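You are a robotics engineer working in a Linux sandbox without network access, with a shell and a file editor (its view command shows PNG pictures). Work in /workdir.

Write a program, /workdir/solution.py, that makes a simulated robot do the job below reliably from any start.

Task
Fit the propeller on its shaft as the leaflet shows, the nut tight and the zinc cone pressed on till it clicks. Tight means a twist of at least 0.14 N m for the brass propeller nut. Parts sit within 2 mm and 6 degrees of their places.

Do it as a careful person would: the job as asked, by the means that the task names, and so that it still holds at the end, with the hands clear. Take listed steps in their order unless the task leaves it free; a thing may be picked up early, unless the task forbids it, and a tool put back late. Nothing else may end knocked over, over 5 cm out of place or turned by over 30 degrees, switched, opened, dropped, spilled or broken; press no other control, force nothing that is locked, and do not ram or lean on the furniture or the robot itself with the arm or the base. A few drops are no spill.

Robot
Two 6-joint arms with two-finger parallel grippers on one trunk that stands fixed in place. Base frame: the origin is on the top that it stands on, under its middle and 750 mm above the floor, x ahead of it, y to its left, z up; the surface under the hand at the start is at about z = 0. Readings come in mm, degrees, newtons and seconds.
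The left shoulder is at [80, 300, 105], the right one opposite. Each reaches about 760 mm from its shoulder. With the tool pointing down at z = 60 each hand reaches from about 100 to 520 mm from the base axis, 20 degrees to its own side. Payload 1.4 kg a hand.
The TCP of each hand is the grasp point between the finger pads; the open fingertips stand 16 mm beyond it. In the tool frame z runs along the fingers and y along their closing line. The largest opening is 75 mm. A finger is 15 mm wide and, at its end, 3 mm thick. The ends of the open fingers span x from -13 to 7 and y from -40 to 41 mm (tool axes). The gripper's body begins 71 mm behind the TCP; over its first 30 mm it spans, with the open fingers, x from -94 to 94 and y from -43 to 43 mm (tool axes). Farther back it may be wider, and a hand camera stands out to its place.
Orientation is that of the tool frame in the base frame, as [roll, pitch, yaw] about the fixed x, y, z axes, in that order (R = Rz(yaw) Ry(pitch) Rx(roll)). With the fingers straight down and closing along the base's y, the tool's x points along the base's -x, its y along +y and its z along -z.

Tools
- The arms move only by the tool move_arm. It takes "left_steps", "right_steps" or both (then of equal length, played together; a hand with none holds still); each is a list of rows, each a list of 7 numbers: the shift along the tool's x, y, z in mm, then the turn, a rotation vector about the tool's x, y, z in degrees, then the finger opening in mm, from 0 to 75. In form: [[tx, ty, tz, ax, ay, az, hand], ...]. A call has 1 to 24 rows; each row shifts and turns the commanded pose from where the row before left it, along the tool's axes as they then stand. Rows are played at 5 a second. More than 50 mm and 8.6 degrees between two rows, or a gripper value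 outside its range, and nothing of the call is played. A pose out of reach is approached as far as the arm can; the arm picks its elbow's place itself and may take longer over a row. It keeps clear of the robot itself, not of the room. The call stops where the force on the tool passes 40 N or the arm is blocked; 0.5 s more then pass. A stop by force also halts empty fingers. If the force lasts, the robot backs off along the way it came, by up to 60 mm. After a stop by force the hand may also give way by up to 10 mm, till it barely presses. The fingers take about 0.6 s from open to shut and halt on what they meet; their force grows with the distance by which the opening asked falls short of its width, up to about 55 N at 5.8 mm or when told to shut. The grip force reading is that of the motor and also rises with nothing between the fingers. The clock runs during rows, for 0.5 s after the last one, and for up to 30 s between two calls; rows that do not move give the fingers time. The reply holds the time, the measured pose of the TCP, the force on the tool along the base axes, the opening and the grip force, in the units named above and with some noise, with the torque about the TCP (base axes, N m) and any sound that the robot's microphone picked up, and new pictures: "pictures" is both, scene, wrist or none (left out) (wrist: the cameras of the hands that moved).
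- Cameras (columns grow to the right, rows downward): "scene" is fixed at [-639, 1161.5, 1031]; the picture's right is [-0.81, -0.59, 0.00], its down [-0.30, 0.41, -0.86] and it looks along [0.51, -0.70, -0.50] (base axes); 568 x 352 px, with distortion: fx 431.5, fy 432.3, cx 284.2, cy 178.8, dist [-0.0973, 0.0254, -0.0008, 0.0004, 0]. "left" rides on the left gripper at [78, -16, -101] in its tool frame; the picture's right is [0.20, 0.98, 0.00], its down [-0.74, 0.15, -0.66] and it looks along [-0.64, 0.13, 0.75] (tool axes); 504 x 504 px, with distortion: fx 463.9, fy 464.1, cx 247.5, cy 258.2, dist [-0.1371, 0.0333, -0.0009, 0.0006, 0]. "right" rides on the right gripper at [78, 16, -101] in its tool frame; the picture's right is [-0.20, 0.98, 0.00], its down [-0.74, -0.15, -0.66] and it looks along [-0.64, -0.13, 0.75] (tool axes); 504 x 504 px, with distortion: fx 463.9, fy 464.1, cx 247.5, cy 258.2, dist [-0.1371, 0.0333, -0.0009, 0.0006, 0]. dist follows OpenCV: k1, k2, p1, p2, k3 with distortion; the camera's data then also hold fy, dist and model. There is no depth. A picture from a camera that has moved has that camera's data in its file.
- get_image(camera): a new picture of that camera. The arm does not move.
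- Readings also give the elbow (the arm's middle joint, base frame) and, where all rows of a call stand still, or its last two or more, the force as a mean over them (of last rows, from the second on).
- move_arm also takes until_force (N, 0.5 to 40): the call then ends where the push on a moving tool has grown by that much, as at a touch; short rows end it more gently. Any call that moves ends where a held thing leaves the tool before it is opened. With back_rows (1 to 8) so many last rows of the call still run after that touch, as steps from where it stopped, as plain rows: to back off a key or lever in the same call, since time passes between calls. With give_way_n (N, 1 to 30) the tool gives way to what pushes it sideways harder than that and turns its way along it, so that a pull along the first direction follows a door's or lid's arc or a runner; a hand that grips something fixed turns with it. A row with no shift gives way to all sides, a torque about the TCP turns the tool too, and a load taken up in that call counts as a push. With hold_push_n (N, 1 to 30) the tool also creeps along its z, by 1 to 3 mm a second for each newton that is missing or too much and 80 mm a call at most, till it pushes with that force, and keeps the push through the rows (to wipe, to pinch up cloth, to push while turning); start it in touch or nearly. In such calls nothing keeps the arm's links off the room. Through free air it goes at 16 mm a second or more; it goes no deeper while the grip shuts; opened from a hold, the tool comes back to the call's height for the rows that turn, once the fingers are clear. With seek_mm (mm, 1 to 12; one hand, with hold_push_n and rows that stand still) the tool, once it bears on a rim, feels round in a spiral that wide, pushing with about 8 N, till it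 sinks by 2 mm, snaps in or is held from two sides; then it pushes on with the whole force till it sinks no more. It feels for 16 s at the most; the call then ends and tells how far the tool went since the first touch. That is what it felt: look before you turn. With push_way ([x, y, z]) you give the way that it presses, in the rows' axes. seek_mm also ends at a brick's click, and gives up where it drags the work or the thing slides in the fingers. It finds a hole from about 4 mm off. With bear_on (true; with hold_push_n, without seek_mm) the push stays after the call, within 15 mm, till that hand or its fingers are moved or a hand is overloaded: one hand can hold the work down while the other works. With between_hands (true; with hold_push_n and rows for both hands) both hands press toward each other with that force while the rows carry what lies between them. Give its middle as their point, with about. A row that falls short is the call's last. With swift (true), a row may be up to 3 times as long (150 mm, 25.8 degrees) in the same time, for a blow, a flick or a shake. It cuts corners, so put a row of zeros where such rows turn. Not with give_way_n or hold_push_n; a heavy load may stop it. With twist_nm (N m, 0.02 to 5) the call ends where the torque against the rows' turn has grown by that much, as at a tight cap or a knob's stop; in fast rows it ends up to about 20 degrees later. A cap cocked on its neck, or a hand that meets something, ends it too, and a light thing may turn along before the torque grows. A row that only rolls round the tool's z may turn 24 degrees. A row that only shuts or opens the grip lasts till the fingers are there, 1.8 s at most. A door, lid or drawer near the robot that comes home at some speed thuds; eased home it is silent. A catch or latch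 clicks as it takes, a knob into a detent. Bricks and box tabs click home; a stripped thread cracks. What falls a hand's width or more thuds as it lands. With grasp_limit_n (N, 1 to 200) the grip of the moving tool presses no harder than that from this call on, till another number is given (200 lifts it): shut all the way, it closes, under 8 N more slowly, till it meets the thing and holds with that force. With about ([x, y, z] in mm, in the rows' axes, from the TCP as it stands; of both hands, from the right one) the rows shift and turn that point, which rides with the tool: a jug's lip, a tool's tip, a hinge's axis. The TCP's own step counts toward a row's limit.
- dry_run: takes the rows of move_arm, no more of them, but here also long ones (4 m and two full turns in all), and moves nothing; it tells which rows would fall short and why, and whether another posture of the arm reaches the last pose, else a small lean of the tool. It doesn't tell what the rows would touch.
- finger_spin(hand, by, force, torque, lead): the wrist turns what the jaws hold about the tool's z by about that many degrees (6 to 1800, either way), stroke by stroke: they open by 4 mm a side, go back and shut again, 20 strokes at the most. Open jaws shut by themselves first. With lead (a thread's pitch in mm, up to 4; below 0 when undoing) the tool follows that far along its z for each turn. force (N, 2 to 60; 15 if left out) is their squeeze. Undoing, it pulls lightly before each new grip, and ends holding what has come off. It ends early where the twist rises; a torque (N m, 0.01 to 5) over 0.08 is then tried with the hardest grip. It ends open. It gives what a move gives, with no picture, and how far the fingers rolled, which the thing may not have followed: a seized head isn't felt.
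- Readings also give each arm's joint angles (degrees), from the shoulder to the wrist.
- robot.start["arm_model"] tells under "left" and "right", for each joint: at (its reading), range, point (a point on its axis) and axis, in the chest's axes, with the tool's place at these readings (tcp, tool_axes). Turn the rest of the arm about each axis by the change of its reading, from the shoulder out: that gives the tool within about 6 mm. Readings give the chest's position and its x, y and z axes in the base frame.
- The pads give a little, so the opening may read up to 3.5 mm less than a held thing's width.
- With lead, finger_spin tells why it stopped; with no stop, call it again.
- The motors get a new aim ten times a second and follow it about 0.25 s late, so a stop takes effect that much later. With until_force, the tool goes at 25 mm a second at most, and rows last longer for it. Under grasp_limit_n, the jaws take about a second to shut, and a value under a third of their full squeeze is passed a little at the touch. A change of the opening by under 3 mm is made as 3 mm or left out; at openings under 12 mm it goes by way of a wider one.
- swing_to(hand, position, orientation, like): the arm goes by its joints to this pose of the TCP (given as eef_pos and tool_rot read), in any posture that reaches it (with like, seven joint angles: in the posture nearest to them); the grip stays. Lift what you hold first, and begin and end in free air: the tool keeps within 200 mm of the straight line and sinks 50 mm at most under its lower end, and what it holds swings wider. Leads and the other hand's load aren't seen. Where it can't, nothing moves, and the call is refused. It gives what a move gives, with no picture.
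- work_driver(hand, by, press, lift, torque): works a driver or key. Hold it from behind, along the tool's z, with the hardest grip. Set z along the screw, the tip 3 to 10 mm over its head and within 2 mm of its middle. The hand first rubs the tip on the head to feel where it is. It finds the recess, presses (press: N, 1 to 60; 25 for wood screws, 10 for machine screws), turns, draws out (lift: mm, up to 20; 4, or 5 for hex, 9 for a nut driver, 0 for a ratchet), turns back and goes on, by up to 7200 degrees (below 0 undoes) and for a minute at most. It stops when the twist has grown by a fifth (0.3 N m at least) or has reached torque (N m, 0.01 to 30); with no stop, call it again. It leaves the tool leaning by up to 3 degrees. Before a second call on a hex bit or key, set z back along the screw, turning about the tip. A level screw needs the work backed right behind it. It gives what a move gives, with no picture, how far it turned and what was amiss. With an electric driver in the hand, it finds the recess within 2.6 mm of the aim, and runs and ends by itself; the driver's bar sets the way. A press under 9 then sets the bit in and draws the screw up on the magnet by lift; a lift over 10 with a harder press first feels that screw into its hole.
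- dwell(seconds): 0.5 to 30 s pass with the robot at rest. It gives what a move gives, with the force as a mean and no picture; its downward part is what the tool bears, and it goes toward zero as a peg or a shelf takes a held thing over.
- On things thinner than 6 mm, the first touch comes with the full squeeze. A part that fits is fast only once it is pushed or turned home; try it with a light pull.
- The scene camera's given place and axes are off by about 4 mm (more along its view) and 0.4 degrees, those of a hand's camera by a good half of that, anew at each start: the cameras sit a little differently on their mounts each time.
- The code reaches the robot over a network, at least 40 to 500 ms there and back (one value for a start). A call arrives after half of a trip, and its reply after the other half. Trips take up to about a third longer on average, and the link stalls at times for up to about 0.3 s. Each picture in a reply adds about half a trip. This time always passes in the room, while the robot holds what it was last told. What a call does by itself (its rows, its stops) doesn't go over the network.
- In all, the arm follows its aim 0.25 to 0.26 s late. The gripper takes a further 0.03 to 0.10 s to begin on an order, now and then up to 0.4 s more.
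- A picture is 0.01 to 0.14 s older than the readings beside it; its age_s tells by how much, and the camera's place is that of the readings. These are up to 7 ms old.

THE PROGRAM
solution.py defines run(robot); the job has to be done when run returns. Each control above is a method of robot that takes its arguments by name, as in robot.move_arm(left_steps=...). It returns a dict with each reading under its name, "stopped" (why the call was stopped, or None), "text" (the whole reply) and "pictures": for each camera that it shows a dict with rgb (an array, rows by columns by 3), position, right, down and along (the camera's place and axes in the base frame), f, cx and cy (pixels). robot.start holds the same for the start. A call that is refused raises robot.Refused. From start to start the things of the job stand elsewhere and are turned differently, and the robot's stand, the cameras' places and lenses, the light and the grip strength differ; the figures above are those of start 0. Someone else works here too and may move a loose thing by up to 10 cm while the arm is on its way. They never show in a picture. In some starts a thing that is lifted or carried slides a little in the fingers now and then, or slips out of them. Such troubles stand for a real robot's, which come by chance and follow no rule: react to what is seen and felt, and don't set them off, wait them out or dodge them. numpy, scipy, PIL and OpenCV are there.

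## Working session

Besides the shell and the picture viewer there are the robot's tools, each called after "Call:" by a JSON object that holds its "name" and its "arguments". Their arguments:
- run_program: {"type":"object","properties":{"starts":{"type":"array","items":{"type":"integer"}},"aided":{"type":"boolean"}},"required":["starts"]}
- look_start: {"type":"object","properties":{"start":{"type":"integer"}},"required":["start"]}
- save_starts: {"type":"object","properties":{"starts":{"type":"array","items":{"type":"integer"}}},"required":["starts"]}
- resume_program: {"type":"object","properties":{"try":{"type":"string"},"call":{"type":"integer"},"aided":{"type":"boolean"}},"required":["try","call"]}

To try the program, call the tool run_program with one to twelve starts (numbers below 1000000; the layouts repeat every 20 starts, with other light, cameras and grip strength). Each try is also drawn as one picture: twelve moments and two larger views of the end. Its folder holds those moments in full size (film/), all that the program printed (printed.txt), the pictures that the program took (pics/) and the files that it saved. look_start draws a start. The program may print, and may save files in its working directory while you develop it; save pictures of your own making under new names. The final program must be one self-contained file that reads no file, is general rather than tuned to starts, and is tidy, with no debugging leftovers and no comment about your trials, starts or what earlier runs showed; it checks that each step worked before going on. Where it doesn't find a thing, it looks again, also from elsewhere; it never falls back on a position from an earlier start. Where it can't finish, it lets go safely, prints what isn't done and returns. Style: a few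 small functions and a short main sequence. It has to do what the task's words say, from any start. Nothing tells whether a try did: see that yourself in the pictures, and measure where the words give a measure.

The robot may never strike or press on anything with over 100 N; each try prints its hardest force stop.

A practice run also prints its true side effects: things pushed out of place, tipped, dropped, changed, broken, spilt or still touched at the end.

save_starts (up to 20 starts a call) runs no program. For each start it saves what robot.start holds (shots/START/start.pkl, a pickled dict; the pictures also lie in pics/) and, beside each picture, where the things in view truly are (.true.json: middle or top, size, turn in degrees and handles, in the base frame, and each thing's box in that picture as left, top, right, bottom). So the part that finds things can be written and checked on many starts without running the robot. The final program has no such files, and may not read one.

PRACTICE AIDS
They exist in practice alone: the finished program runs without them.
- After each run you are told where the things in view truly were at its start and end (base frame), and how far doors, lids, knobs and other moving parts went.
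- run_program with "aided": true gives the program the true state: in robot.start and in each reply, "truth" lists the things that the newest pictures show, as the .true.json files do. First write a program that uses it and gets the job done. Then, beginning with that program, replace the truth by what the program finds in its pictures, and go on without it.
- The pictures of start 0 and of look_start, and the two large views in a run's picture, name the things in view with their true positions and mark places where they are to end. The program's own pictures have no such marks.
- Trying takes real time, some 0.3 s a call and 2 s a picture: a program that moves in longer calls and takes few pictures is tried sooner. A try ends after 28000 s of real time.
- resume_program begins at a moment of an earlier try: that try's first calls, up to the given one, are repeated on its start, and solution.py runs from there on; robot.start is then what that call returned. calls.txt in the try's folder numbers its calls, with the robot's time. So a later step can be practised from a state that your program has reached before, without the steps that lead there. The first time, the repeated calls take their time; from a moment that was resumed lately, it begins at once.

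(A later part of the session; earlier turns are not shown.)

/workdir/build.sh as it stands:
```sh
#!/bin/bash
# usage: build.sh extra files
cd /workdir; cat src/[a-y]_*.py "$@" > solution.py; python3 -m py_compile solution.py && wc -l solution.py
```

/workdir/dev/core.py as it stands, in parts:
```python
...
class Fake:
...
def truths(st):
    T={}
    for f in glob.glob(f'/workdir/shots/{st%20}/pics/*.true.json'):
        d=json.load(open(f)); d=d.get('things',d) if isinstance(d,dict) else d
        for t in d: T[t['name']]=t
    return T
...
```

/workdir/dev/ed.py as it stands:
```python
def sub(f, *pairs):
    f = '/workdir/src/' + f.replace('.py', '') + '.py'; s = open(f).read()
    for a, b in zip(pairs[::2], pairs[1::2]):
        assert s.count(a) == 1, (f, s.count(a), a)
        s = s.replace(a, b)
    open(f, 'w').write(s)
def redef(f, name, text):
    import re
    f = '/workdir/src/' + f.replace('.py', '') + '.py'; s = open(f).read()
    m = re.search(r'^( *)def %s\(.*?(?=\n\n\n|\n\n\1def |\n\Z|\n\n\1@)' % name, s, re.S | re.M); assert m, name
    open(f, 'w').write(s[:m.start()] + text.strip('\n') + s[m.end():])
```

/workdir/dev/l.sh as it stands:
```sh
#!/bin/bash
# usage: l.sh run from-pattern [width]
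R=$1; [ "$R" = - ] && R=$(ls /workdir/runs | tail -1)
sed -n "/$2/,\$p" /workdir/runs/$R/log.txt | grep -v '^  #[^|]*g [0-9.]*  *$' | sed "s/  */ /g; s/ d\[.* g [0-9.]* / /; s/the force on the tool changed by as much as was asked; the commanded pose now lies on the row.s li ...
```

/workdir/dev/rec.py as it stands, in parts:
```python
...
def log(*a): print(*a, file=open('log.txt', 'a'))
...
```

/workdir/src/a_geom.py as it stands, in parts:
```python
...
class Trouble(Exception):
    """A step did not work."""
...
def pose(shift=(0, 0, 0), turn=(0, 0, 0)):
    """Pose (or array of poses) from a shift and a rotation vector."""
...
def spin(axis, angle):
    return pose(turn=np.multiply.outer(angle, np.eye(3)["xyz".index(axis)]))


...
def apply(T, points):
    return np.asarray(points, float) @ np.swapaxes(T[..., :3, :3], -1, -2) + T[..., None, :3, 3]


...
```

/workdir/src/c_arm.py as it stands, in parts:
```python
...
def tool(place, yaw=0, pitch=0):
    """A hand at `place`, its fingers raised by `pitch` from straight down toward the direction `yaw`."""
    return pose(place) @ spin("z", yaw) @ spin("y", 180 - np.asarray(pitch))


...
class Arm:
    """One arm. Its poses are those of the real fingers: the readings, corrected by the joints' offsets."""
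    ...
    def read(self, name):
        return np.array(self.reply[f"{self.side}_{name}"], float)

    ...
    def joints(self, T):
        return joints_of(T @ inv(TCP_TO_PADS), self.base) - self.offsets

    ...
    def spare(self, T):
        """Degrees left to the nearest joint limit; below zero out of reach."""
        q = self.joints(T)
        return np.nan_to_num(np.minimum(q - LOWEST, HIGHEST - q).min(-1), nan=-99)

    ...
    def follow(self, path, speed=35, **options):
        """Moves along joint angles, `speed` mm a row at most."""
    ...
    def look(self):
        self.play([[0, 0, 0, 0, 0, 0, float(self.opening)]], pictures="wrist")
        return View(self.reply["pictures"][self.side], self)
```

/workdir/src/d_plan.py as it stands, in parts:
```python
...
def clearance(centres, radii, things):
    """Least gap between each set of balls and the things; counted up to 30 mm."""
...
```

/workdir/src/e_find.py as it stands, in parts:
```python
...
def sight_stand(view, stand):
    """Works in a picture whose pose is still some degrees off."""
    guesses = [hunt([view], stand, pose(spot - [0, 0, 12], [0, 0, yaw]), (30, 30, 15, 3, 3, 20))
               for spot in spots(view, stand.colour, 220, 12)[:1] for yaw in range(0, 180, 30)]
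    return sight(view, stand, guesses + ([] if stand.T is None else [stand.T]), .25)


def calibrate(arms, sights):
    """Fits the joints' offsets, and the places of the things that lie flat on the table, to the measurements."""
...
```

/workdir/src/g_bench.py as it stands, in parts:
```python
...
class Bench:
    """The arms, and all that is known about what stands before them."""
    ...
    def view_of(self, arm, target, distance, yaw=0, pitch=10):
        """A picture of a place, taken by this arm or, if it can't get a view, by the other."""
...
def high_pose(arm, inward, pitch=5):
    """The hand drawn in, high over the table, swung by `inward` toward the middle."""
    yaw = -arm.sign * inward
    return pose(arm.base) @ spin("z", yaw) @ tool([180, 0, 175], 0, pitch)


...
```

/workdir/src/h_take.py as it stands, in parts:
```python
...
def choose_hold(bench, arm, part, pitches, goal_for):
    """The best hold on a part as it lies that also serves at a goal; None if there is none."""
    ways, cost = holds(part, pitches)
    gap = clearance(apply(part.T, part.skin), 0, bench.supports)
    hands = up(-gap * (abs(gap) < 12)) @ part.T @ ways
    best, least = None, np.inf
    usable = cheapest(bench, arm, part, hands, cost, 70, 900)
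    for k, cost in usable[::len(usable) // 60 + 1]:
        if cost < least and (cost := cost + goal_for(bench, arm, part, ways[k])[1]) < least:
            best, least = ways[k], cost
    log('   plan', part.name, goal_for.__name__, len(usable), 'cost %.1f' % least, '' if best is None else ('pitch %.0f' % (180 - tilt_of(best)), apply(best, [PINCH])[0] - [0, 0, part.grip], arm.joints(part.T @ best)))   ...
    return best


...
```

Call:
{"name": "run_program", "arguments": {"starts": [0,1,4,7,11,18], "aided": true}}

```text
start 0: the program ran to its end; ended at 703 s after 394 calls; force stops 0; side effects: none; picture: runs/026_start0/film.png
truly, at the start (base frame, mm): propeller shaft stand middle [287.0, 51.0, 80.0], turned -179.0 degrees; brass thrust washer middle [286.0, -121.0, 14.0], turned 174.0 degrees; white propeller middle [269.0, 270.0, 37.0], turned -90.0 degrees; orange drive sleeve middle [300.0, -331.0, 36.0], turned 62.0 degrees; steel spacer middle [378.0, -282.0, 13.0], turned -134.0 degrees; brass propeller nut middle [161.0, -173.0, 15.0], turned -61.0 degrees; zinc nose cone middle [369.0, -353.0, 21.0], turned 72.0 degrees; propeller board middle [266.0, 279.0, 11.0], turned -90.0 degrees; hardware board middle [265.0, -221.0, 11.0], turned -90.0 degrees; propeller leaflet middle [536.0, 49.0, 133.0], turned -88.0 degrees; spark plug block middle [174.0, -645.0, 15.0], turned -180.0 degrees
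truly, at the end (base frame, mm): propeller shaft stand middle [287.0, 51.0, 80.0], turned -179.0 degrees; white propeller middle [277.0, 54.0, 87.0], turned -163.0 degrees; orange drive sleeve middle [287.0, 51.0, 97.0], turned 107.0 degrees; steel spacer middle [287.0, 51.0, 128.0], turned -80.0 degrees; dark lock washer middle [287.0, 51.0, 133.0], turned -65.0 degrees; brass propeller nut middle [287.0, 51.0, 140.0], turned 108.0 degrees; zinc nose cone middle [287.0, 51.0, 164.0], turned 174.0 degrees; propeller board middle [265.0, 279.0, 11.0], turned -90.0 degrees; hardware board middle [265.0, -221.0, 11.0], turned -90.0 degrees; spark plug block middle [174.0, -645.0, 15.0], turned -180.0 degrees; propeller leaflet middle [536.0, 49.0, 133.0], turned -88.0 degrees; plug tester hood middle [418.0, -750.0, 127.0], turned to -0.0 degrees (shut 0.0, open 100.0); spark plug tester test key middle [334.0, -772.0, 50.0], slid to -0.0 (shut 0.0, open 2.0); spark plug tester middle [395.0, -750.0, 68.0], turned -90.0 degrees
truly, parts that move: plug tester hood turns from 0 (shut) to 100 (open) degrees: -0 at the start, -0 to -0 on the way, -0 at the end; spark plug tester test key slides from 0 (shut) to 2 (open) mm: -0 at the start, -0 to -0 on the way, -0 at the end
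thrust washer: stopped in row 5 (right hand): the held thing left the tool; the commanded pose is now the measured one
thrust washer: stopped in row 5 (right hand): the held thing left the tool; the commanded pose is now the measured one

start 1: the program ran to its end; ended at 777 s after 391 calls; force stops 0; side effects: none; picture: runs/026_start1/film.png
truly, at the start (base frame, mm): propeller shaft stand middle [323.0, 145.0, 80.0], turned 7.0 degrees; brass thrust washer middle [399.0, -139.0, 14.0], turned 118.0 degrees; white propeller middle [375.0, 345.0, 37.0], turned -8.0 degrees; orange drive sleeve middle [443.0, -49.0, 36.0], turned -78.0 degrees; steel spacer middle [356.0, -218.0, 13.0], turned -125.0 degrees; dark lock washer middle [285.0, -55.0, 18.0], turned -90.0 degrees; brass propeller nut middle [179.0, -31.0, 12.0], turned -90.0 degrees; zinc nose cone middle [299.0, -224.0, 25.0], turned -43.0 degrees; propeller board middle [315.0, 375.0, 11.0], turned -90.0 degrees; hardware board middle [315.0, -125.0, 11.0], turned -90.0 degrees; propeller leaflet middle [585.0, 125.0, 133.0], turned -90.0 degrees; used spark plug middle [260.0, -545.0, 45.0], turned -180.0 degrees; used spark plug middle [224.0, -545.0, 45.0], turned -180.0 degrees; spark plug block middle [224.0, -545.0, 15.0], turned -180.0 degrees; plug tester hood middle [468.0, -650.0, 127.0], turned to -0.0 degrees (shut 0.0, open 100.0); spark plug tester middle [445.0, -650.0, 68.0], turned -90.0 degrees
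truly, at the end (base frame, mm): propeller shaft stand middle [323.0, 145.0, 80.0], turned 7.0 degrees; white propeller middle [323.0, 134.0, 87.0], turned -53.0 degrees; orange drive sleeve middle [323.0, 145.0, 97.0], turned -53.0 degrees; steel spacer middle [324.0, 146.0, 128.0], turned -81.0 degrees; dark lock washer middle [324.0, 145.0, 133.0], turned -57.0 degrees; brass propeller nut middle [323.0, 145.0, 140.0], turned -70.0 degrees; zinc nose cone middle [323.0, 145.0, 164.0], turned 5.0 degrees; propeller board middle [315.0, 375.0, 11.0], turned -90.0 degrees; used spark plug middle [224.0, -545.0, 45.0], turned -180.0 degrees; used spark plug middle [260.0, -545.0, 45.0], turned -180.0 degrees; spark plug block middle [224.0, -545.0, 15.0], turned -180.0 degrees; hardware board middle [315.0, -125.0, 11.0], turned -90.0 degrees; spark plug tester test key middle [384.0, -672.0, 50.0], slid to -0.0 (shut 0.0, open 2.0); plug tester hood middle [468.0, -650.0, 127.0], turned to -0.0 degrees (shut 0.0, open 100.0); spark plug tester middle [445.0, -650.0, 68.0], turned -90.0 degrees; propeller leaflet middle [585.0, 125.0, 133.0], turned -90.0 degrees
truly, parts that move: plug tester hood turns from 0 (shut) to 100 (open) degrees: -0 at the start, -0 to -0 on the way, -0 at the end; spark plug tester test key slides from 0 (shut) to 2 (open) mm: -0 at the start, -0 to -0 on the way, -0 at the end
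spacer: the spacer is not where it was

start 4: the program ran to its end; ended at 744 s after 399 calls; force stops 0; side effects: none; picture: runs/026_start4/film.png
truly, at the start (base frame, mm): propeller shaft stand middle [323.0, 34.0, 80.0], turned 95.0 degrees; brass thrust washer middle [454.0, -242.0, 10.0], turned 166.0 degrees; white propeller middle [319.0, 266.0, 37.0], turned -90.0 degrees; orange drive sleeve middle [198.0, -115.0, 36.0], turned -140.0 degrees; steel spacer middle [446.0, -104.0, 10.0], turned 180.0 degrees; dark lock washer middle [285.0, -155.0, 18.0], turned -90.0 degrees; brass propeller nut middle [424.0, -335.0, 15.0], turned 106.0 degrees; zinc nose cone middle [410.0, -163.0, 25.0], turned -93.0 degrees; propeller board middle [315.0, 275.0, 11.0], turned -90.0 degrees; hardware board middle [315.0, -225.0, 11.0], turned -90.0 degrees; propeller leaflet middle [588.0, 50.0, 133.0], turned -89.0 degrees; used spark plug middle [224.0, -645.0, 45.0], turned -180.0 degrees; spark plug block middle [224.0, -645.0, 15.0], turned -180.0 degrees
truly, at the end (base frame, mm): propeller shaft stand middle [323.0, 34.0, 80.0], turned 95.0 degrees; white propeller middle [313.0, 32.0, 87.0], turned -128.0 degrees; orange drive sleeve middle [323.0, 34.0, 97.0], turned -128.0 degrees; steel spacer middle [323.0, 34.0, 128.0], turned -152.0 degrees; dark lock washer middle [323.0, 34.0, 133.0], turned -69.0 degrees; brass propeller nut middle [323.0, 34.0, 140.0], turned -81.0 degrees; zinc nose cone middle [323.0, 34.0, 164.0], turned -48.0 degrees; propeller board middle [314.0, 275.0, 11.0], turned -90.0 degrees; hardware board middle [315.0, -225.0, 11.0], turned -90.0 degrees; used spark plug middle [260.0, -645.0,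 45.0], turned -180.0 degrees; used spark plug middle [224.0, -645.0, 45.0], turned -180.0 degrees; spark plug block middle [224.0, -645.0, 15.0], turned -180.0 degrees
truly, parts that move: plug tester hood turns from 0 (shut) to 100 (open) degrees: -0 at the start, -0 to -0 on the way, -0 at the end

start 7: the program ran to its end; ended at 59 s after 30 calls; force stops 0; side effects: none; picture: runs/026_start7/film.png
truly, at the start (base frame, mm): propeller shaft stand middle [303.0, 86.0, 80.0], turned 161.0 degrees; brass thrust washer middle [452.0, -199.0, 11.0], turned -143.0 degrees; white propeller middle [319.0, 316.0, 37.0], turned -90.0 degrees; orange drive sleeve middle [214.0, -143.0, 36.0], turned -121.0 degrees; steel spacer middle [430.0, -288.0, 13.0], turned 0.0 degrees; dark lock washer middle [285.0, -105.0, 18.0], turned -90.0 degrees; brass propeller nut middle [301.0, -292.0, 15.0], turned 10.0 degrees; zinc nose cone middle [205.0, -70.0, 25.0], turned 128.0 degrees; propeller board middle [315.0, 325.0, 11.0], turned -90.0 degrees; hardware board middle [315.0, -175.0, 11.0], turned -90.0 degrees; propeller leaflet middle [582.0, 77.0, 133.0], turned -88.0 degrees; used spark plug middle [260.0, -595.0, 45.0], turned -180.0 degrees; used spark plug middle [224.0, -595.0, 45.0], turned -180.0 degrees; spark plug block middle [224.0, -595.0, 15.0], turned -180.0 degrees; plug tester hood middle [468.0, -700.0, 127.0], turned to -0.0 degrees (shut 0.0, open 100.0); spark plug tester middle [445.0, -700.0, 68.0], turned -90.0 degrees
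truly, at the end (base frame, mm): propeller shaft stand middle [303.0, 86.0, 80.0], turned 161.0 degrees; white propeller middle [319.0, 316.0, 37.0], turned -90.0 degrees; steel spacer middle [430.0, -288.0, 13.0], turned 0.0 degrees; brass propeller nut middle [301.0, -292.0, 15.0], turned 10.0 degrees; zinc nose cone middle [205.0, -70.0, 25.0], turned 128.0 degrees; propeller board middle [315.0, 325.0, 11.0], turned -90.0 degrees; hardware board middle [315.0, -175.0, 11.0], turned -90.0 degrees; used spark plug middle [224.0, -595.0, 45.0], turned -180.0 degrees; used spark plug middle [260.0, -595.0, 45.0], turned -180.0 degrees; spark plug block middle [224.0, -595.0, 15.0], turned -180.0 degrees; spark plug tester test key middle [384.0, -722.0, 50.0], slid to -0.0 (shut 0.0, open 2.0); plug tester hood middle [468.0, -700.0, 127.0], turned to -0.0 degrees (shut 0.0, open 100.0); spark plug tester middle [445.0, -700.0, 68.0], turned -90.0 degrees
truly, parts that move: plug tester hood turns from 0 (shut) to 100 (open) degrees: -0 at the start, -0 to -0 on the way, -0 at the end; spark plug tester test key slides from 0 (shut) to 2 (open) mm: -0 at the start, -0 to -0 on the way, -0 at the end
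Stopped: the shaft stand was not found. Not fitted: thrust washer, propeller, sleeve, spacer, lock washer, nut, cone.

start 11: the program ran to its end; ended at 708 s after 369 calls; force stops 0; side effects: none; picture: runs/026_start11/film.png
truly, at the start (base frame, mm): propeller shaft stand middle [294.0, 51.0, 80.0], turned -8.0 degrees; brass thrust washer middle [412.0, -94.0, 12.0], turned 80.0 degrees; white propeller middle [318.0, 273.0, 37.0], turned -89.0 degrees; orange drive sleeve middle [346.0, -271.0, 36.0], turned 113.0 degrees; steel spacer middle [428.0, -162.0, 13.0], turned -29.0 degrees; dark lock washer middle [289.0, -149.0, 18.0], turned -89.0 degrees; brass propeller nut middle [424.0, -316.0, 15.0], turned 53.0 degrees; zinc nose cone middle [416.0, -256.0, 25.0], turned -99.0 degrees; propeller board middle [314.0, 281.0, 11.0], turned -89.0 degrees; hardware board middle [319.0, -219.0, 11.0], turned -89.0 degrees; propeller leaflet middle [579.0, -67.0, 133.0], turned -92.0 degrees; used spark plug middle [260.0, -645.0, 45.0], turned -180.0 degrees; used spark plug middle [224.0, -645.0, 45.0], turned -180.0 degrees; spark plug block middle [224.0, -645.0, 15.0], turned -180.0 degrees
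truly, at the end (base frame, mm): propeller shaft stand middle [294.0, 51.0, 80.0], turned -8.0 degrees; white propeller middle [284.0, 48.0, 87.0], turned -131.0 degrees; orange drive sleeve middle [294.0, 51.0, 97.0], turned 139.0 degrees; steel spacer middle [295.0, 51.0, 128.0], turned 11.0 degrees; dark lock washer middle [294.0, 51.0, 133.0], turned -72.0 degrees; brass propeller nut middle [294.0, 51.0, 140.0], turned -139.0 degrees; propeller board middle [313.0, 281.0, 11.0], turned -89.0 degrees; hardware board middle [319.0, -218.0, 11.0], turned -89.0 degrees; used spark plug middle [224.0, -645.0, 45.0], turned -180.0 degrees; used spark plug middle [260.0, -645.0, 45.0], turned -180.0 degrees; spark plug block middle [224.0, -645.0, 15.0], turned -180.0 degrees

start 18: the program ran to its end; ended at 700 s after 368 calls; force stops 0; side effects: none; picture: runs/026_start18/film.png
truly, at the start (base frame, mm): propeller shaft stand middle [313.0, 27.0, 80.0], turned 25.0 degrees; brass thrust washer middle [451.0, -241.0, 11.0], turned 34.0 degrees; white propeller middle [374.0, 293.0, 37.0], turned -95.0 degrees; orange drive sleeve middle [326.0, -243.0, 36.0], turned -53.0 degrees; steel spacer middle [332.0, -168.0, 13.0], turned -84.0 degrees; dark lock washer middle [285.0, -155.0, 18.0], turned -90.0 degrees; brass propeller nut middle [295.0, -339.0, 15.0], turned -104.0 degrees; zinc nose cone middle [237.0, -202.0, 25.0], turned 174.0 degrees; propeller board middle [315.0, 275.0, 11.0], turned -90.0 degrees; hardware board middle [315.0, -225.0, 11.0], turned -90.0 degrees; propeller leaflet middle [585.0, 25.0, 133.0], turned -90.0 degrees; used spark plug middle [260.0, -645.0, 45.0], turned -180.0 degrees; used spark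 plug middle [224.0, -645.0, 45.0], turned -180.0 degrees; spark plug block middle [224.0, -645.0, 15.0], turned -180.0 degrees
truly, at the end (base frame, mm): propeller shaft stand middle [313.0, 27.0, 80.0], turned 25.0 degrees; white propeller middle [303.0, 29.0, 87.0], turned -154.0 degrees; orange drive sleeve middle [313.0, 27.0, 97.0], turned 26.0 degrees; steel spacer middle [313.0, 27.0, 128.0], turned -57.0 degrees; dark lock washer middle [314.0, 27.0, 133.0], turned -69.0 degrees; brass propeller nut middle [313.0, 27.0, 140.0], turned 12.0 degrees; zinc nose cone middle [313.0, 27.0, 164.0], turned -147.0 degrees; propeller board middle [315.0, 275.0, 11.0], turned -90.0 degrees; hardware board middle [315.0, -226.0, 11.0], turned -90.0 degrees; used spark plug middle [224.0, -645.0, 45.0], turned -180.0 degrees; used spark plug middle [260.0, -645.0, 45.0], turned -180.0 degrees; spark plug block middle [224.0, -645.0, 15.0], turned -180.0 degrees
truly, parts that move: spark plug tester test key slides from 0 (shut) to 2 (open) mm: -0 at the start, -0 to -0 on the way, -0 at the end; plug tester hood turns from 0 (shut) to 100 (open) degrees: -0 at the start, -0 to -0 on the way, -0 at the end
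```

```bash
cd /workdir; python3 dev/stat.py 026 -q; dev/l.sh 026_start11 '== cone' 130 | tail -8; cat runs/026_start7/log.txt | sed 's/  */ /g' | cut -c1-150 | tail -14; python3 dev/see.py 026_start7 5,8,10,12,20,22,24,26 380 0,0,504,504
```

```text
026_start0 DONE picks 3111111 overs 1111111 lowers 1111110 strokes 22 ['17', '9'] notflats 0 trouble 2 slips 2 thud 1
026_start1 DONE picks 1111111 overs 1111211 lowers 1131110 strokes 22 ['37', '5'] notflats 0 trouble 1 slips 0 thud 0
026_start11 DONE picks 1111111 overs 1111111 lowers 2111110 strokes 22 ['28', '7'] notflats 0 trouble 0 slips 0 thud 0
026_start18 DONE picks 1111111 overs 1111111 lowers 3221110 strokes 22 ['57', '6'] notflats 0 trouble 0 slips 0 thud 0
026_start4 DONE picks 1111111 overs 2112111 lowers 3121110 strokes 22 ['30', '8'] notflats 0 trouble 0 slips 0 thud 0
026_start7 FAILED picks 0000000 overs 0000000 lowers 0000000 strokes 0 [] notflats 0 trouble 0 slips 0 thud 0
 over [0, 0] [-0.5 -0.6 14.8] true [ 1. -1. 160.9] tilt 2 yaw -49.0
 #361 t692.8 r n12 STOP 7: FORCE
 then [ 0.2 0.1 -7.8] true [ 0. 0. 150.9] tilt 2 yaw -49.0
 #364 t699.6 r n9 heard: snap|STOP 9: FORCE
 pressed snap [-3.4 -2.2 -1.1]
 shaft [ 1.6 -0.9 -2.7] score 0.34
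 on shaft cone [ 0.4 0. 1.2 -0.1 0.1 1. ] score 0.62 true [ 0. 0. 147.9] tilt 0 yaw -49.0
== DONE 44.066633161
 #18 t36.5 l n4 d[ 10.5 75.5 0. -0.4 -0.7 -22.9] w75 {} -> [251.1, 293.0, 148.4] F [-0.3, -0.2, 0.3] M [-0.02, 0.0, -0.02] w 74.9 g 0.1 
 #19 t37.5 l n1 d[0. 0. 0. 0. 0. 0.] w75 {'pictures': 'wrist'} -> [251.0, 293.0, 148.4] F [0.0, 0.0, 0.1] M [-0.04, 0.0, -0.02] w 74.9 g 0.1 
 #20 t39.5 l n3 d[ 6.4 71.8 -26.9 -1.1 -5.2 -15.2] w75 {} -> [235.2, 364.2, 172.6] F [-0.2, 1.2, -0.5] M [-0.01, -0.04, 0.01] w 74.9 g 0.0 
 #21 t42.6 r n11 d[ 12. 240.8 -1.6 -6.6 -0.4 -74. ] w75 {} -> [166.6, -148.8, 172.0] F [1.2, 0.8, 1.4] M [0.0, -0.03, -0.01] w 74.9 g 0.1 
 #22 t43.6 r n1 d[0. 0. 0. 0. 0. 0.] w75 {'pictures': 'wrist'} -> [166.6, -148.8, 172.0] F [0.7, 0.7, 1.3] M [0.03, 0.01, 0.0] w 74.9 g 0.0 
 #23 t46.1 r n4 d[ 5.5 -79.5 -0. 2.3 0.4 23.8] w75 {} -> [218.8, -208.9, 171.3] F [-0.7, -1.3, -0.6] M [0.0, 0.02, 0.01] w 74.9 g 0.0 
 #24 t47.2 r n1 d[0. 0. 0. 0. 0. 0.] w75 {'pictures': 'wrist'} -> [218.8, -208.9, 171.3] F [-1.4, 0.0, -0.3] M [-0.03, 0.0, 0.04] w 74.9 g 0.0 
 #25 t49.8 r n7 d[ 6.6 144. -1.1 -4. -0.4 -43.9] w75 {} -> [108.1, -121.2, 172.2] F [0.9, 0.9, 1.2] M [0.01, -0.04, 0.01] w 74.9 g 0.0 
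 #26 t50.8 r n1 d[0. 0. 0. 0. 0. 0.] w75 {'pictures': 'wrist'} -> [108.0, -121.2, 172.1] F [0.0, 1.3, 1.8] M [0.03, 0.02, 0.01] w 74.9 g 0.0 
 #27 t54.5 r n10 d[ 12.8 -208.2 -0.7 5.9 0.3 64.1] w75 {} -> [241.0, -269.1, 171.3] F [-0.6, -0.6, 0.0] M [0.0, 0.03, 0.02] w 74.9 g 0.1 
 #28 t55.5 r n1 d[0. 0. 0. 0. 0. 0.] w75 {'pictures': 'wrist'} -> [241.0, -269.1, 171.4] F [-0.3, 0.5, -0.8] M [0.0, 0.02, 0.0] w 74.9 g 0.1 
!! FAILED the shaft stand was not found
 #29 t56.9 r n1 d[0. 0. 0. 0. 0. 0.] w75 {} -> [241.0, -269.1, 171.4] F [-0.5, -0.4, -1.2] M [0.0, 0.04, 0.0] w 74.9 g 0.1 
 #30 t58.8 r n5 d[ 6.4 -94.7 -0.1 2.1 0. 30.5] w75 {} -> [231.9, -362.0, 171.8] F [0.5, 0.2, 0.1] M [0.0, 0.02, 0.01] w 74.9 g 0.1 
```

View /workdir/pics/m.png

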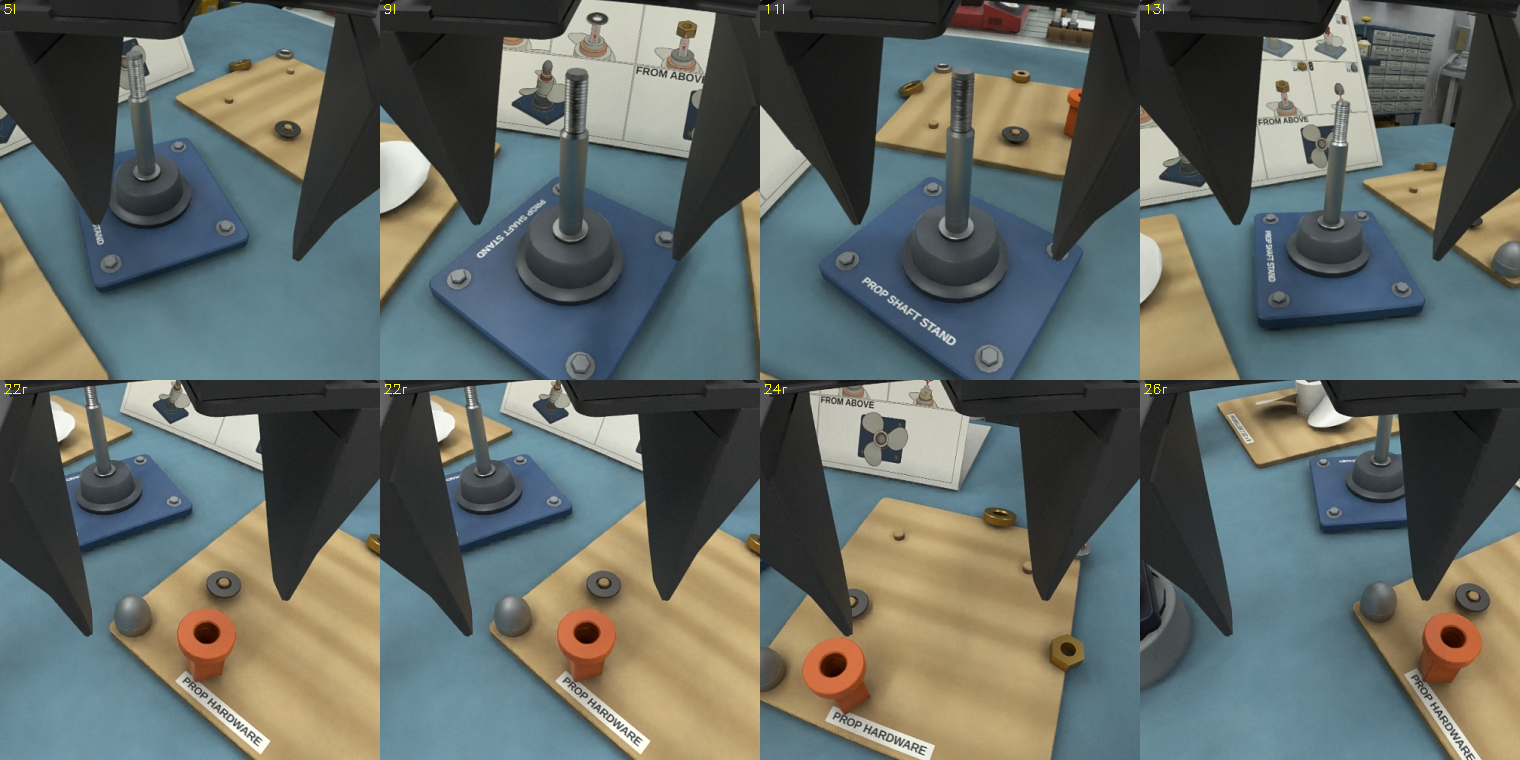

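```bash
cd /workdir && cat > /tmp/t.py <<'E'
exec(open('/workdir/dev/core.py').read())
arm=Arm(Fake(17),'right')
for r in (150,180,200):
  for z in (175,190,205):
    print(r,z,[ (p,round(float(arm.spare(pose(arm.base)@tool([r,0,z],0,p))))) for p in (0,5,10,15,20)], arm.joints(pose(arm.base)@tool([r,0,z],0,10)))
for s in range(20):
    T=truths(s); st=T['propeller shaft stand']['centre']; b=T.get('hardware board',{}).get('centre'); l=T.get('propeller leaflet',{}).get('centre'); p=T.get('propeller board',{}).get('centre')
    print(s,st[:2],b and b[:2],p and p[:2],l and l[:2],round(norm(np.array(st[:2])-[60,300])),round(norm(np.array(st[:2])-[60,-300])))
E
python3 /tmp/t.py
```

```text
150 175 [(0, -3), (5, 0), (10, 3), (15, 6), (20, 9)] [  0.   -24.01 111.68  82.33  -0.     0.  ]
150 190 [(0, -6), (5, -3), (10, 0), (15, 3), (20, 6)] [  0.   -23.02 107.54  85.47  -0.     0.  ]
150 205 [(0, -10), (5, -7), (10, -4), (15, 0), (20, 3)] [  0.   -21.86 103.24  88.62  -0.     0.  ]
180 175 [(0, -2), (5, 2), (10, 5), (15, 9), (20, 12)] [  0.   -17.68 107.79  79.89  -0.     0.  ]
180 190 [(0, -5), (5, -2), (10, 2), (15, 5), (20, 9)] [  0.   -16.82 103.67  83.15  -0.     0.  ]
180 205 [(0, -8), (5, -5), (10, -1), (15, 2), (20, 6)] [  0.   -15.78  99.36  86.42  -0.     0.  ]
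200 175 [(0, -1), (5, 3), (10, 6), (15, 10), (20, 14)] [  0.   -13.44 104.77  78.67  -0.     0.  ]
200 190 [(0, -5), (5, -1), (10, 3), (15, 7), (20, 11)] [  0.   -12.65 100.66  81.99  -0.     0.  ]
200 205 [(0, -8), (5, -4), (10, 0), (15, 4), (20, 8)] [  0.   -11.67  96.33  85.34  -0.     0.  ]
0 [287.0, 51.0] [265.0, -221.0] [266.0, 279.0] [536.0, 49.0] 337 418
1 [323.0, 145.0] [315.0, -125.0] [315.0, 375.0] [585.0, 125.0] 305 517
2 [203.0, -18.0] [262.0, -272.0] [266.0, 228.0] [533.0, 62.0] 349 316
3 [305.0, 35.0] [315.0, -225.0] [315.0, 275.0] [576.0, 12.0] 361 415
4 [323.0, 34.0] [315.0, -225.0] [315.0, 275.0] [588.0, 50.0] 374 425
5 [211.0, 52.0] [326.0, -188.0] [327.0, 312.0] [590.0, 60.0] 290 383
6 [168.0, 109.0] [265.0, -125.0] [265.0, 375.0] [535.0, 125.0] 219 423
7 [303.0, 86.0] [315.0, -175.0] [315.0, 325.0] [582.0, 77.0] 324 456
8 [319.0, 45.0] [315.0, -225.0] [315.0, 275.0] [585.0, 25.0] 363 431
9 [173.0, -76.0] [271.0, -327.0] [276.0, 173.0] [535.0, -75.0] 393 251
10 [211.0, -61.0] [315.0, -275.0] [315.0, 225.0] [585.0, -25.0] 391 283
11 [294.0, 51.0] [319.0, -219.0] [314.0, 281.0] [579.0, -67.0] 342 422
12 [172.0, 58.0] [265.0, -175.0] [265.0, 325.0] [535.0, 89.0] 267 375
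13 [256.0, 79.0] [315.0, -175.0] [315.0, 325.0] [583.0, 107.0] 295 427
14 [300.0, -37.0] [315.0, -275.0] [315.0, 225.0] [589.0, -28.0] 414 356
15 [178.0, 13.0] [265.0, -225.0] [265.0, 275.0] [531.0, -6.0] 310 335
16 [303.0, 79.0] [315.0, -175.0] [315.0, 325.0] [587.0, 102.0] 328 450
17 [168.0, -78.0] [265.0, -325.0] [265.0, 175.0] [535.0, -75.0] 393 247
18 [313.0, 27.0] [315.0, -225.0] [315.0, 275.0] [585.0, 25.0] 372 413
19 [195.0, -51.0] [265.0, -325.0] [265.0, 175.0] [535.0, -75.0] 376 283
```

```bash
cd /workdir && python3 - <<'E'
exec(open('/workdir/dev/ed.py').read())
redef('g_bench','high_pose','''def high_pose(arm, inward, pitch=15):
    """The hand drawn in, higher than the shaft, swung by `inward` toward the middle."""
    return pose(arm.base) @ spin("z", -arm.sign * inward) @ tool([155, 0, 192], 0, pitch)''')
redef('g_bench','measure_stand','''def find_stand(bench, arm):
    """A first measurement of the stand; once its place is known, the arm looks there."""
    for k, (pitch, inward) in enumerate(product((15, 25), (50, 30, 70, 60, 40, 15))):
        if bench.stand.T is None:
            arm.follow([arm.joints(high_pose(arm, inward, pitch))])
            view = arm.look()
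        else:
            view = bench.view_of(arm, bench.stand.T[:3, 3] + [0, 0, 45], 360, 15 * k * (-1) ** k, pitch)
        if first := sight_stand(view, bench.stand):
            return first
    raise Trouble("the shaft stand was not found")


def measure_stand(bench, arm, sights):
    """Looks at the stand from several sides, which also shows how far the arm's readings are off."""
    sights.append(find_stand(bench, arm))
    for distance, yaw, pitch in ((270, 0, 10), (250, 50, 10), (250, -50, 10), (330, 0, 25)):
        calibrate(bench.arms, sights)
        view = bench.view_of(arm, bench.stand.T[:3, 3] + [0, 0, 45], distance, yaw, pitch)
        sights += filter(None, [sight_stand(view, bench.stand)])
    calibrate(bench.arms, sights)''')
E
ls dev; dev/l.sh 026_start0 '== thrust' 130 | sed '/== prop/,$d' | grep -v "^ in hand\|^ shaft\|^ aim" | head -40
```

```text
boards.py
core.py
crop.py
ed.py
kin.py
l.sh
lg.sh
lib0.py
lib1.py
mk.py
mont.py
offs009.pkl
ov.py
rec.py
see.py
sleeves.pkl
standfits.pkl
stat.py
state.py
t1.py
t10.py
t2.py
t3.py
t4.py
t5.py
t6.py
t7.py
t8.py
t9.py
u1.py
u10.py
u2.py
u3.py
u4.py
u4r.py
u5.py
u6.py
u7.py
u8.py
u9.py
v1.py
v2.py
v3.py
v4.py
vis.py
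x_a.py
x_all.py
x_cone.py
x_nut.py
x_seek.py
x_self.py
x_survey.py
x_survey2.py
== thrust washer
 track thrust washer [ 289.9 -119.5 8.8] tilt 2 score 0.79
 track lock washer [ 235.7 -152.9 21.6] tilt 1 score 0.73
 plan thrust washer seat_for 336 cost 2.5 ('pitch 35', array([0., 0., 0.]), array([ 36.3, -12. , 143.8, 14.2, -2. , 2.7]))
 track thrust washer [ 288.1 -119. 10.6] tilt 1 score 0.63
 track thrust washer [ 289.1 -117.4 10.8] tilt 1 score 0.65
 #50 t98.4 r n3 STOP 3: FORCE
 at grasp, miss [-0.4 0.9 -1.3]
 #54 t104.0 r n12 heard: thud|STOP 5: the held thing left the tool; the commanded pose is now the measured one
!! TROUBLE STOP 5: the held thing left the tool; the commanded pose is now the measured one
 track lock washer [ 234.7 -149.3 20.1] tilt 0 score 0.62
 track nut [ 163.5 -173.8 15. ] tilt 0 score 0.74
 found thrust washer [ 295.8 -104.2 10.5] tilt 1 score 0.70
 track thrust washer [ 293.7 -104.9 7.8] tilt 1 score 0.79
 track lock washer [ 235.2 -152.5 21.7] tilt 1 score 0.76
 plan thrust washer seat_for 337 cost 3.3 ('pitch 35', array([0., 0., 2.]), array([ 38. , -9.2, 141.3, 13.9, -2.1, 2.6]))
 track thrust washer [ 294.6 -104.6 9.4] tilt 1 score 0.65
 track thrust washer [ 293.6 -104.7 10.8] tilt 1 score 0.65
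 at grasp, miss [-0.6 -1. -0.5]
 #67 t123.6 r n5 STOP 5: the held thing left the tool; the commanded pose is now the measured one
!! TROUBLE STOP 5: the held thing left the tool; the commanded pose is now the measured one
 track lock washer [ 233.5 -153.5 25.2] tilt 2 score 0.71
 found thrust washer [ 294.5 -104.7 7.9] tilt 1 score 0.74
 track thrust washer [ 294.2 -105.3 8.3] tilt 2 score 0.78
 track lock washer [ 235.3 -152.5 22.2] tilt 1 score 0.75
 plan thrust washer seat_for 340 cost 3.3 ('pitch 35', array([0., 0., 0.]), array([ 34.5, -8.2, 140.7, 14.8, -11.7, -11.5]))
 track thrust washer [ 294.3 -104.7 9.4] tilt 1 score 0.65
 track thrust washer [ 293.9 -103.2 10.2] tilt 0 score 0.69
 at grasp, miss [-0.1 -0.3 -1.4]
 over [0, 0] [ -0. 0.3 112.9] true [ 0. 1. 162.5] tilt 0 yaw -176.0
 then [ -0.7 -0.8 -10.9] true [ 0. 0. 148.5] tilt 0 yaw -176.0
 height 22.9 of 21.1 true [ 0. 1. 72.5] tilt 0 yaw -176.0
 on shaft thrust washer [-0.4 0. -2.1 -0.4 0.2 0.8] score 0.73 true [ 0. 0. 50.5] tilt 0 yaw -176.0
```

```bash
cd /workdir && python3 - <<'E'
exec(open('/workdir/dev/ed.py').read())
sub('h_take','clearance(apply(part.T, part.skin), 0, bench.supports)','clearance(apply(part.T, part.skin), 0, bench.supports + [bench.stand])')
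E
cat > dev/drop.py <<'E'


# ---- stress test: lets each part fall once on its way
DROPPED = {}
_go = Bench.go
def go_and_drop(self, arm, hand, part=None, hold=None):
    rng = DROPPED.setdefault('rng', np.random.default_rng(int(abs(self.stand.T[0, 3]) * 1000)))
    if part is None or DROPPED.get(part.name, 0) >= 1:
        return _go(self, arm, hand, part, hold)
    DROPPED[part.name] = DROPPED.get(part.name, 0) + 1
    play = arm.play
    def dropping(rows, **options):
        if len(rows) < 5: return play(rows, **options)
        k = int(rng.integers(0, max(1, min(len(rows), 24) * .75)))
        rows = rows[:k] + [r[:6] + [min(75, part.width + 10.)] for r in rows[k:k + 3]]
        arm.play = play
        play(rows); arm.opening = part.opening; log('   DROP', part.name, k, arm.pose()[:3, 3])
        raise Trouble('test drop')
    arm.play = dropping
    try: _go(self, arm, hand, part, hold)
    finally: arm.play = play
Bench.go = go_and_drop
_tighten = tighten
E
./build.sh dev/rec.py dev/drop.py
```

```text
1532 solution.py
```

Call:
{"name": "run_program", "arguments": {"starts": [7,2,15,4], "aided": true}}

```text
start 7: the program ran to its end; ended at 1357 s after 610 calls; force stops 0; side effects: none; picture: runs/027_start7/film.png
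truly, at the start (base frame, mm): propeller shaft stand middle [303.0, 86.0, 80.0], turned 161.0 degrees; brass thrust washer middle [452.0, -199.0, 11.0], turned -143.0 degrees; white propeller middle [319.0, 316.0, 37.0], turned -90.0 degrees; orange drive sleeve middle [214.0, -143.0, 36.0], turned -121.0 degrees; steel spacer middle [430.0, -288.0, 13.0], turned 0.0 degrees; dark lock washer middle [285.0, -105.0, 18.0], turned -90.0 degrees; brass propeller nut middle [301.0, -292.0, 15.0], turned 10.0 degrees; zinc nose cone middle [205.0, -70.0, 25.0], turned 128.0 degrees; propeller board middle [315.0, 325.0, 11.0], turned -90.0 degrees; hardware board middle [315.0, -175.0, 11.0], turned -90.0 degrees; propeller leaflet middle [582.0, 77.0, 133.0], turned -88.0 degrees; used spark plug middle [260.0, -595.0, 45.0], turned -180.0 degrees; used spark plug middle [224.0, -595.0, 45.0], turned -180.0 degrees; spark plug block middle [224.0, -595.0, 15.0], turned -180.0 degrees; plug tester hood middle [468.0, -700.0, 127.0], turned to -0.0 degrees (shut 0.0, open 100.0); spark plug tester middle [445.0, -700.0, 68.0], turned -90.0 degrees
truly, at the end (base frame, mm): propeller shaft stand middle [303.0, 86.0, 80.0], turned 161.0 degrees; brass thrust washer middle [304.0, 87.0, 55.0], turned -104.0 degrees; white propeller middle [438.0, 137.0, 28.0], turned -159.0 degrees; orange drive sleeve middle [214.0, -143.0, 36.0], turned -121.0 degrees; steel spacer middle [430.0, -288.0, 13.0], turned 0.0 degrees; dark lock washer middle [285.0, -105.0, 18.0], turned -90.0 degrees; brass propeller nut middle [301.0, -292.0, 15.0], turned 10.0 degrees; propeller board middle [314.0, 325.0, 11.0], turned -90.0 degrees; hardware board middle [315.0, -175.0, 11.0],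 turned -90.0 degrees; used spark plug middle [224.0, -595.0, 45.0], turned -180.0 degrees; used spark plug middle [260.0, -595.0, 45.0], turned -180.0 degrees; spark plug block middle [224.0, -595.0, 15.0], turned -180.0 degrees; spark plug tester test key middle [384.0, -722.0, 50.0], slid to -0.0 (shut 0.0, open 2.0); plug tester hood middle [468.0, -700.0, 127.0], turned to -0.0 degrees (shut 0.0, open 100.0); spark plug tester middle [445.0, -700.0, 68.0], turned -90.0 degrees
truly, parts that move: plug tester hood turns from 0 (shut) to 100 (open) degrees: -0 at the start, -0 to -0 on the way, -0 at the end; spark plug tester test key slides from 0 (shut) to 2 (open) mm: -0 at the start, -0 to -0 on the way, -0 at the end
thrust washer: test drop
propeller: test drop
propeller: the propeller was not found
propeller: the propeller was not found
propeller: the propeller was not found
propeller: the propeller was not found
propeller: the propeller was not found
propeller: the propeller was not found
propeller: the propeller was not found
propeller: the propeller was not found
propeller: the propeller was not found
Stopped: the propeller could not be fitted. Not fitted: propeller, sleeve, spacer, lock washer, nut, cone.

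start 2: the program ran to its end; ended at 1185 s after 598 calls; force stops 0; side effects: none; picture: runs/027_start2/film.png
truly, at the start (base frame, mm): propeller shaft stand middle [203.0, -18.0, 80.0], turned -112.0 degrees; brass thrust washer middle [284.0, -173.0, 14.0], turned 11.0 degrees; white propeller middle [270.0, 219.0, 37.0], turned -90.0 degrees; orange drive sleeve middle [150.0, -169.0, 36.0], turned 59.0 degrees; steel spacer middle [254.0, -271.0, 13.0], turned 158.0 degrees; dark lock washer middle [232.0, -202.0, 18.0], turned -90.0 degrees; brass propeller nut middle [283.0, -353.0, 15.0], turned -128.0 degrees; zinc nose cone middle [319.0, -278.0, 25.0], turned -48.0 degrees; hardware board middle [262.0, -272.0, 11.0], turned -90.0 degrees; propeller board middle [266.0, 228.0, 11.0], turned -90.0 degrees; propeller leaflet middle [533.0, 62.0, 133.0], turned -92.0 degrees
truly, at the end (base frame, mm): propeller shaft stand middle [203.0, -18.0, 80.0], turned -112.0 degrees; brass thrust washer middle [203.0, -19.0, 56.0], turned 44.0 degrees; white propeller middle [224.0, 82.0, 46.0], turned -112.0 degrees; orange drive sleeve middle [150.0, -169.0, 36.0], turned 59.0 degrees; steel spacer middle [254.0, -271.0, 13.0], turned 158.0 degrees; dark lock washer middle [232.0, -202.0, 18.0], turned -90.0 degrees; brass propeller nut middle [283.0, -352.0, 15.0], turned -128.0 degrees; zinc nose cone middle [287.0, -213.0, 25.0], turned -48.0 degrees; hardware board middle [262.0, -272.0, 11.0], turned -90.0 degrees; propeller board middle [265.0, 228.0, 11.0], turned -90.0 degrees; used spark plug middle [210.0, -695.0, 45.0], turned -180.0 degrees; used spark plug middle [174.0, -695.0, 45.0], turned -180.0 degrees; spark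 plug block middle [174.0, -695.0, 15.0], turned -180.0 degrees
truly, parts that move: plug tester hood turns from 0 (shut) to 100 (open) degrees: -0 at the start, -0 to -0 on the way, -0 at the end; trolling motor tiller turns from -35 (shut) to 35 (open) degrees: -35 at the start, -35 to -35 on the way, -35 at the end; spark plug tester test key slides from 0 (shut) to 2 (open) mm: -0 at the start, -0 to -0 on the way, -0 at the end
thrust washer: test drop
propeller: test drop
propeller: the propeller was not found
propeller: the propeller was not found
propeller: the propeller was not found
propeller: the propeller was not found
propeller: the propeller was not found
propeller: the propeller was not found
propeller: the propeller was not found
propeller: the propeller was not found
propeller: the propeller was not found
Stopped: the propeller could not be fitted. Not fitted: propeller, sleeve, spacer, lock washer, nut, cone.

start 15: the program ran to its end; ended at 1280 s after 752 calls; force stops 0; side effects: none; picture: runs/027_start15/film.png
truly, at the start (base frame, mm): propeller shaft stand middle [178.0, 13.0, 80.0], turned 5.0 degrees; brass thrust washer middle [386.0, -114.0, 14.0], turned -117.0 degrees; white propeller middle [269.0, 266.0, 37.0], turned -90.0 degrees; orange drive sleeve middle [156.0, -185.0, 36.0], turned 61.0 degrees; steel spacer middle [373.0, -239.0, 13.0], turned 131.0 degrees; dark lock washer middle [235.0, -155.0, 18.0], turned -90.0 degrees; brass propeller nut middle [297.0, -327.0, 15.0], turned -106.0 degrees; zinc nose cone middle [296.0, -260.0, 25.0], turned 82.0 degrees; propeller board middle [265.0, 275.0, 11.0], turned -90.0 degrees; hardware board middle [265.0, -225.0, 11.0], turned -90.0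 degrees; propeller leaflet middle [531.0, -6.0, 133.0], turned -89.0 degrees; used spark plug middle [210.0, -645.0, 45.0], turned -180.0 degrees; used spark plug middle [174.0, -645.0, 45.0], turned -180.0 degrees; spark plug block middle [174.0, -645.0, 15.0], turned -180.0 degrees
truly, at the end (base frame, mm): propeller shaft stand middle [178.0, 13.0, 80.0], turned 5.0 degrees; white propeller middle [168.0, 19.0, 87.0], turned -179.0 degrees; orange drive sleeve middle [177.0, 13.0, 98.0], turned -89.0 degrees; dark lock washer middle [177.0, 13.0, 133.0], turned -56.0 degrees; brass propeller nut middle [232.0, -81.0, 13.0], turned -164.0 degrees; zinc nose cone middle [296.0, -260.0, 25.0], turned 82.0 degrees; propeller board middle [265.0, 275.0, 11.0], turned -90.0 degrees; hardware board middle [265.0, -225.0, 11.0], turned -90.0 degrees; used spark plug middle [210.0, -645.0, 45.0], turned -180.0 degrees; used spark plug middle [174.0, -645.0, 45.0], turned -180.0 degrees; spark plug block middle [174.0, -645.0, 15.0], turned -180.0 degrees
truly, parts that move: spark plug tester test key slides from 0 (shut) to 2 (open) mm: -0 at the start, -0 to -0 on the way, -0 at the end; plug tester hood turns from 0 (shut) to 100 (open) degrees: -0 at the start, -0 to -0 on the way, -0 at the end
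thrust washer: test drop
propeller: test drop
sleeve: test drop
spacer: test drop
lock washer: test drop
nut: test drop
nut: the nut was not found
nut: the nut is not seen on the shaft
nut: the nut is not seen on the shaft
nut: the nut was not found
nut: the nut was not found
nut: the nut was not found
nut: the nut was not found
nut: the nut was not found
nut: the nut was not found
Stopped: the nut could not be fitted. Not fitted: nut, cone.

start 4: the program ran to its end; ended at 373 s after 195 calls; force stops 0; side effects: none; picture: runs/027_start4/film.png
truly, at the start (base frame, mm): propeller shaft stand middle [323.0, 34.0, 80.0], turned 95.0 degrees; brass thrust washer middle [454.0, -242.0, 10.0], turned 166.0 degrees; white propeller middle [319.0, 266.0, 37.0], turned -90.0 degrees; orange drive sleeve middle [198.0, -115.0, 36.0], turned -140.0 degrees; steel spacer middle [446.0, -104.0, 10.0], turned 180.0 degrees; dark lock washer middle [285.0, -155.0, 18.0], turned -90.0 degrees; brass propeller nut middle [424.0, -335.0, 15.0], turned 106.0 degrees; zinc nose cone middle [410.0, -163.0, 25.0], turned -93.0 degrees; propeller board middle [315.0, 275.0, 11.0], turned -90.0 degrees; hardware board middle [315.0, -225.0, 11.0], turned -90.0 degrees; propeller leaflet middle [588.0, 50.0, 133.0], turned -89.0 degrees; used spark plug middle [224.0, -645.0, 45.0], turned -180.0 degrees; spark plug block middle [224.0, -645.0, 15.0], turned -180.0 degrees
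truly, at the end (base frame, mm): propeller shaft stand middle [323.0, 34.0, 80.0], turned 95.0 degrees; white propeller middle [313.0, 31.0, 87.0], turned -128.0 degrees; orange drive sleeve middle [283.0, -66.0, 16.0], turned 174.0 degrees; steel spacer middle [446.0, -104.0, 10.0], turned 180.0 degrees; dark lock washer middle [285.0, -155.0, 18.0], turned -90.0 degrees; brass propeller nut middle [424.0, -335.0, 15.0], turned 106.0 degrees; zinc nose cone middle [410.0, -163.0, 25.0], turned -93.0 degrees; hardware board middle [315.0, -225.0, 11.0], turned -90.0 degrees; propeller board middle [316.0, 276.0, 11.0], turned -90.0 degrees; used spark plug middle [224.0, -645.0, 45.0], turned -180.0 degrees; used spark plug middle [260.0, -645.0, 45.0], turned -180.0 degrees; spark plug block middle [224.0, -645.0, 15.0], turned -180.0 degrees
thrust washer: test drop
propeller: test drop
sleeve: test drop
sleeve: the sleeve can't be reached
sleeve: the sleeve can't be reached
sleeve: the sleeve can't be reached
sleeve: the sleeve can't be reached
sleeve: the sleeve can't be reached
sleeve: the sleeve can't be reached
sleeve: the sleeve can't be reached
sleeve: the sleeve can't be reached
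sleeve: the sleeve can't be reached
Stopped: the sleeve could not be fitted. Not fitted: sleeve, spacer, lock washer, nut, cone.
```

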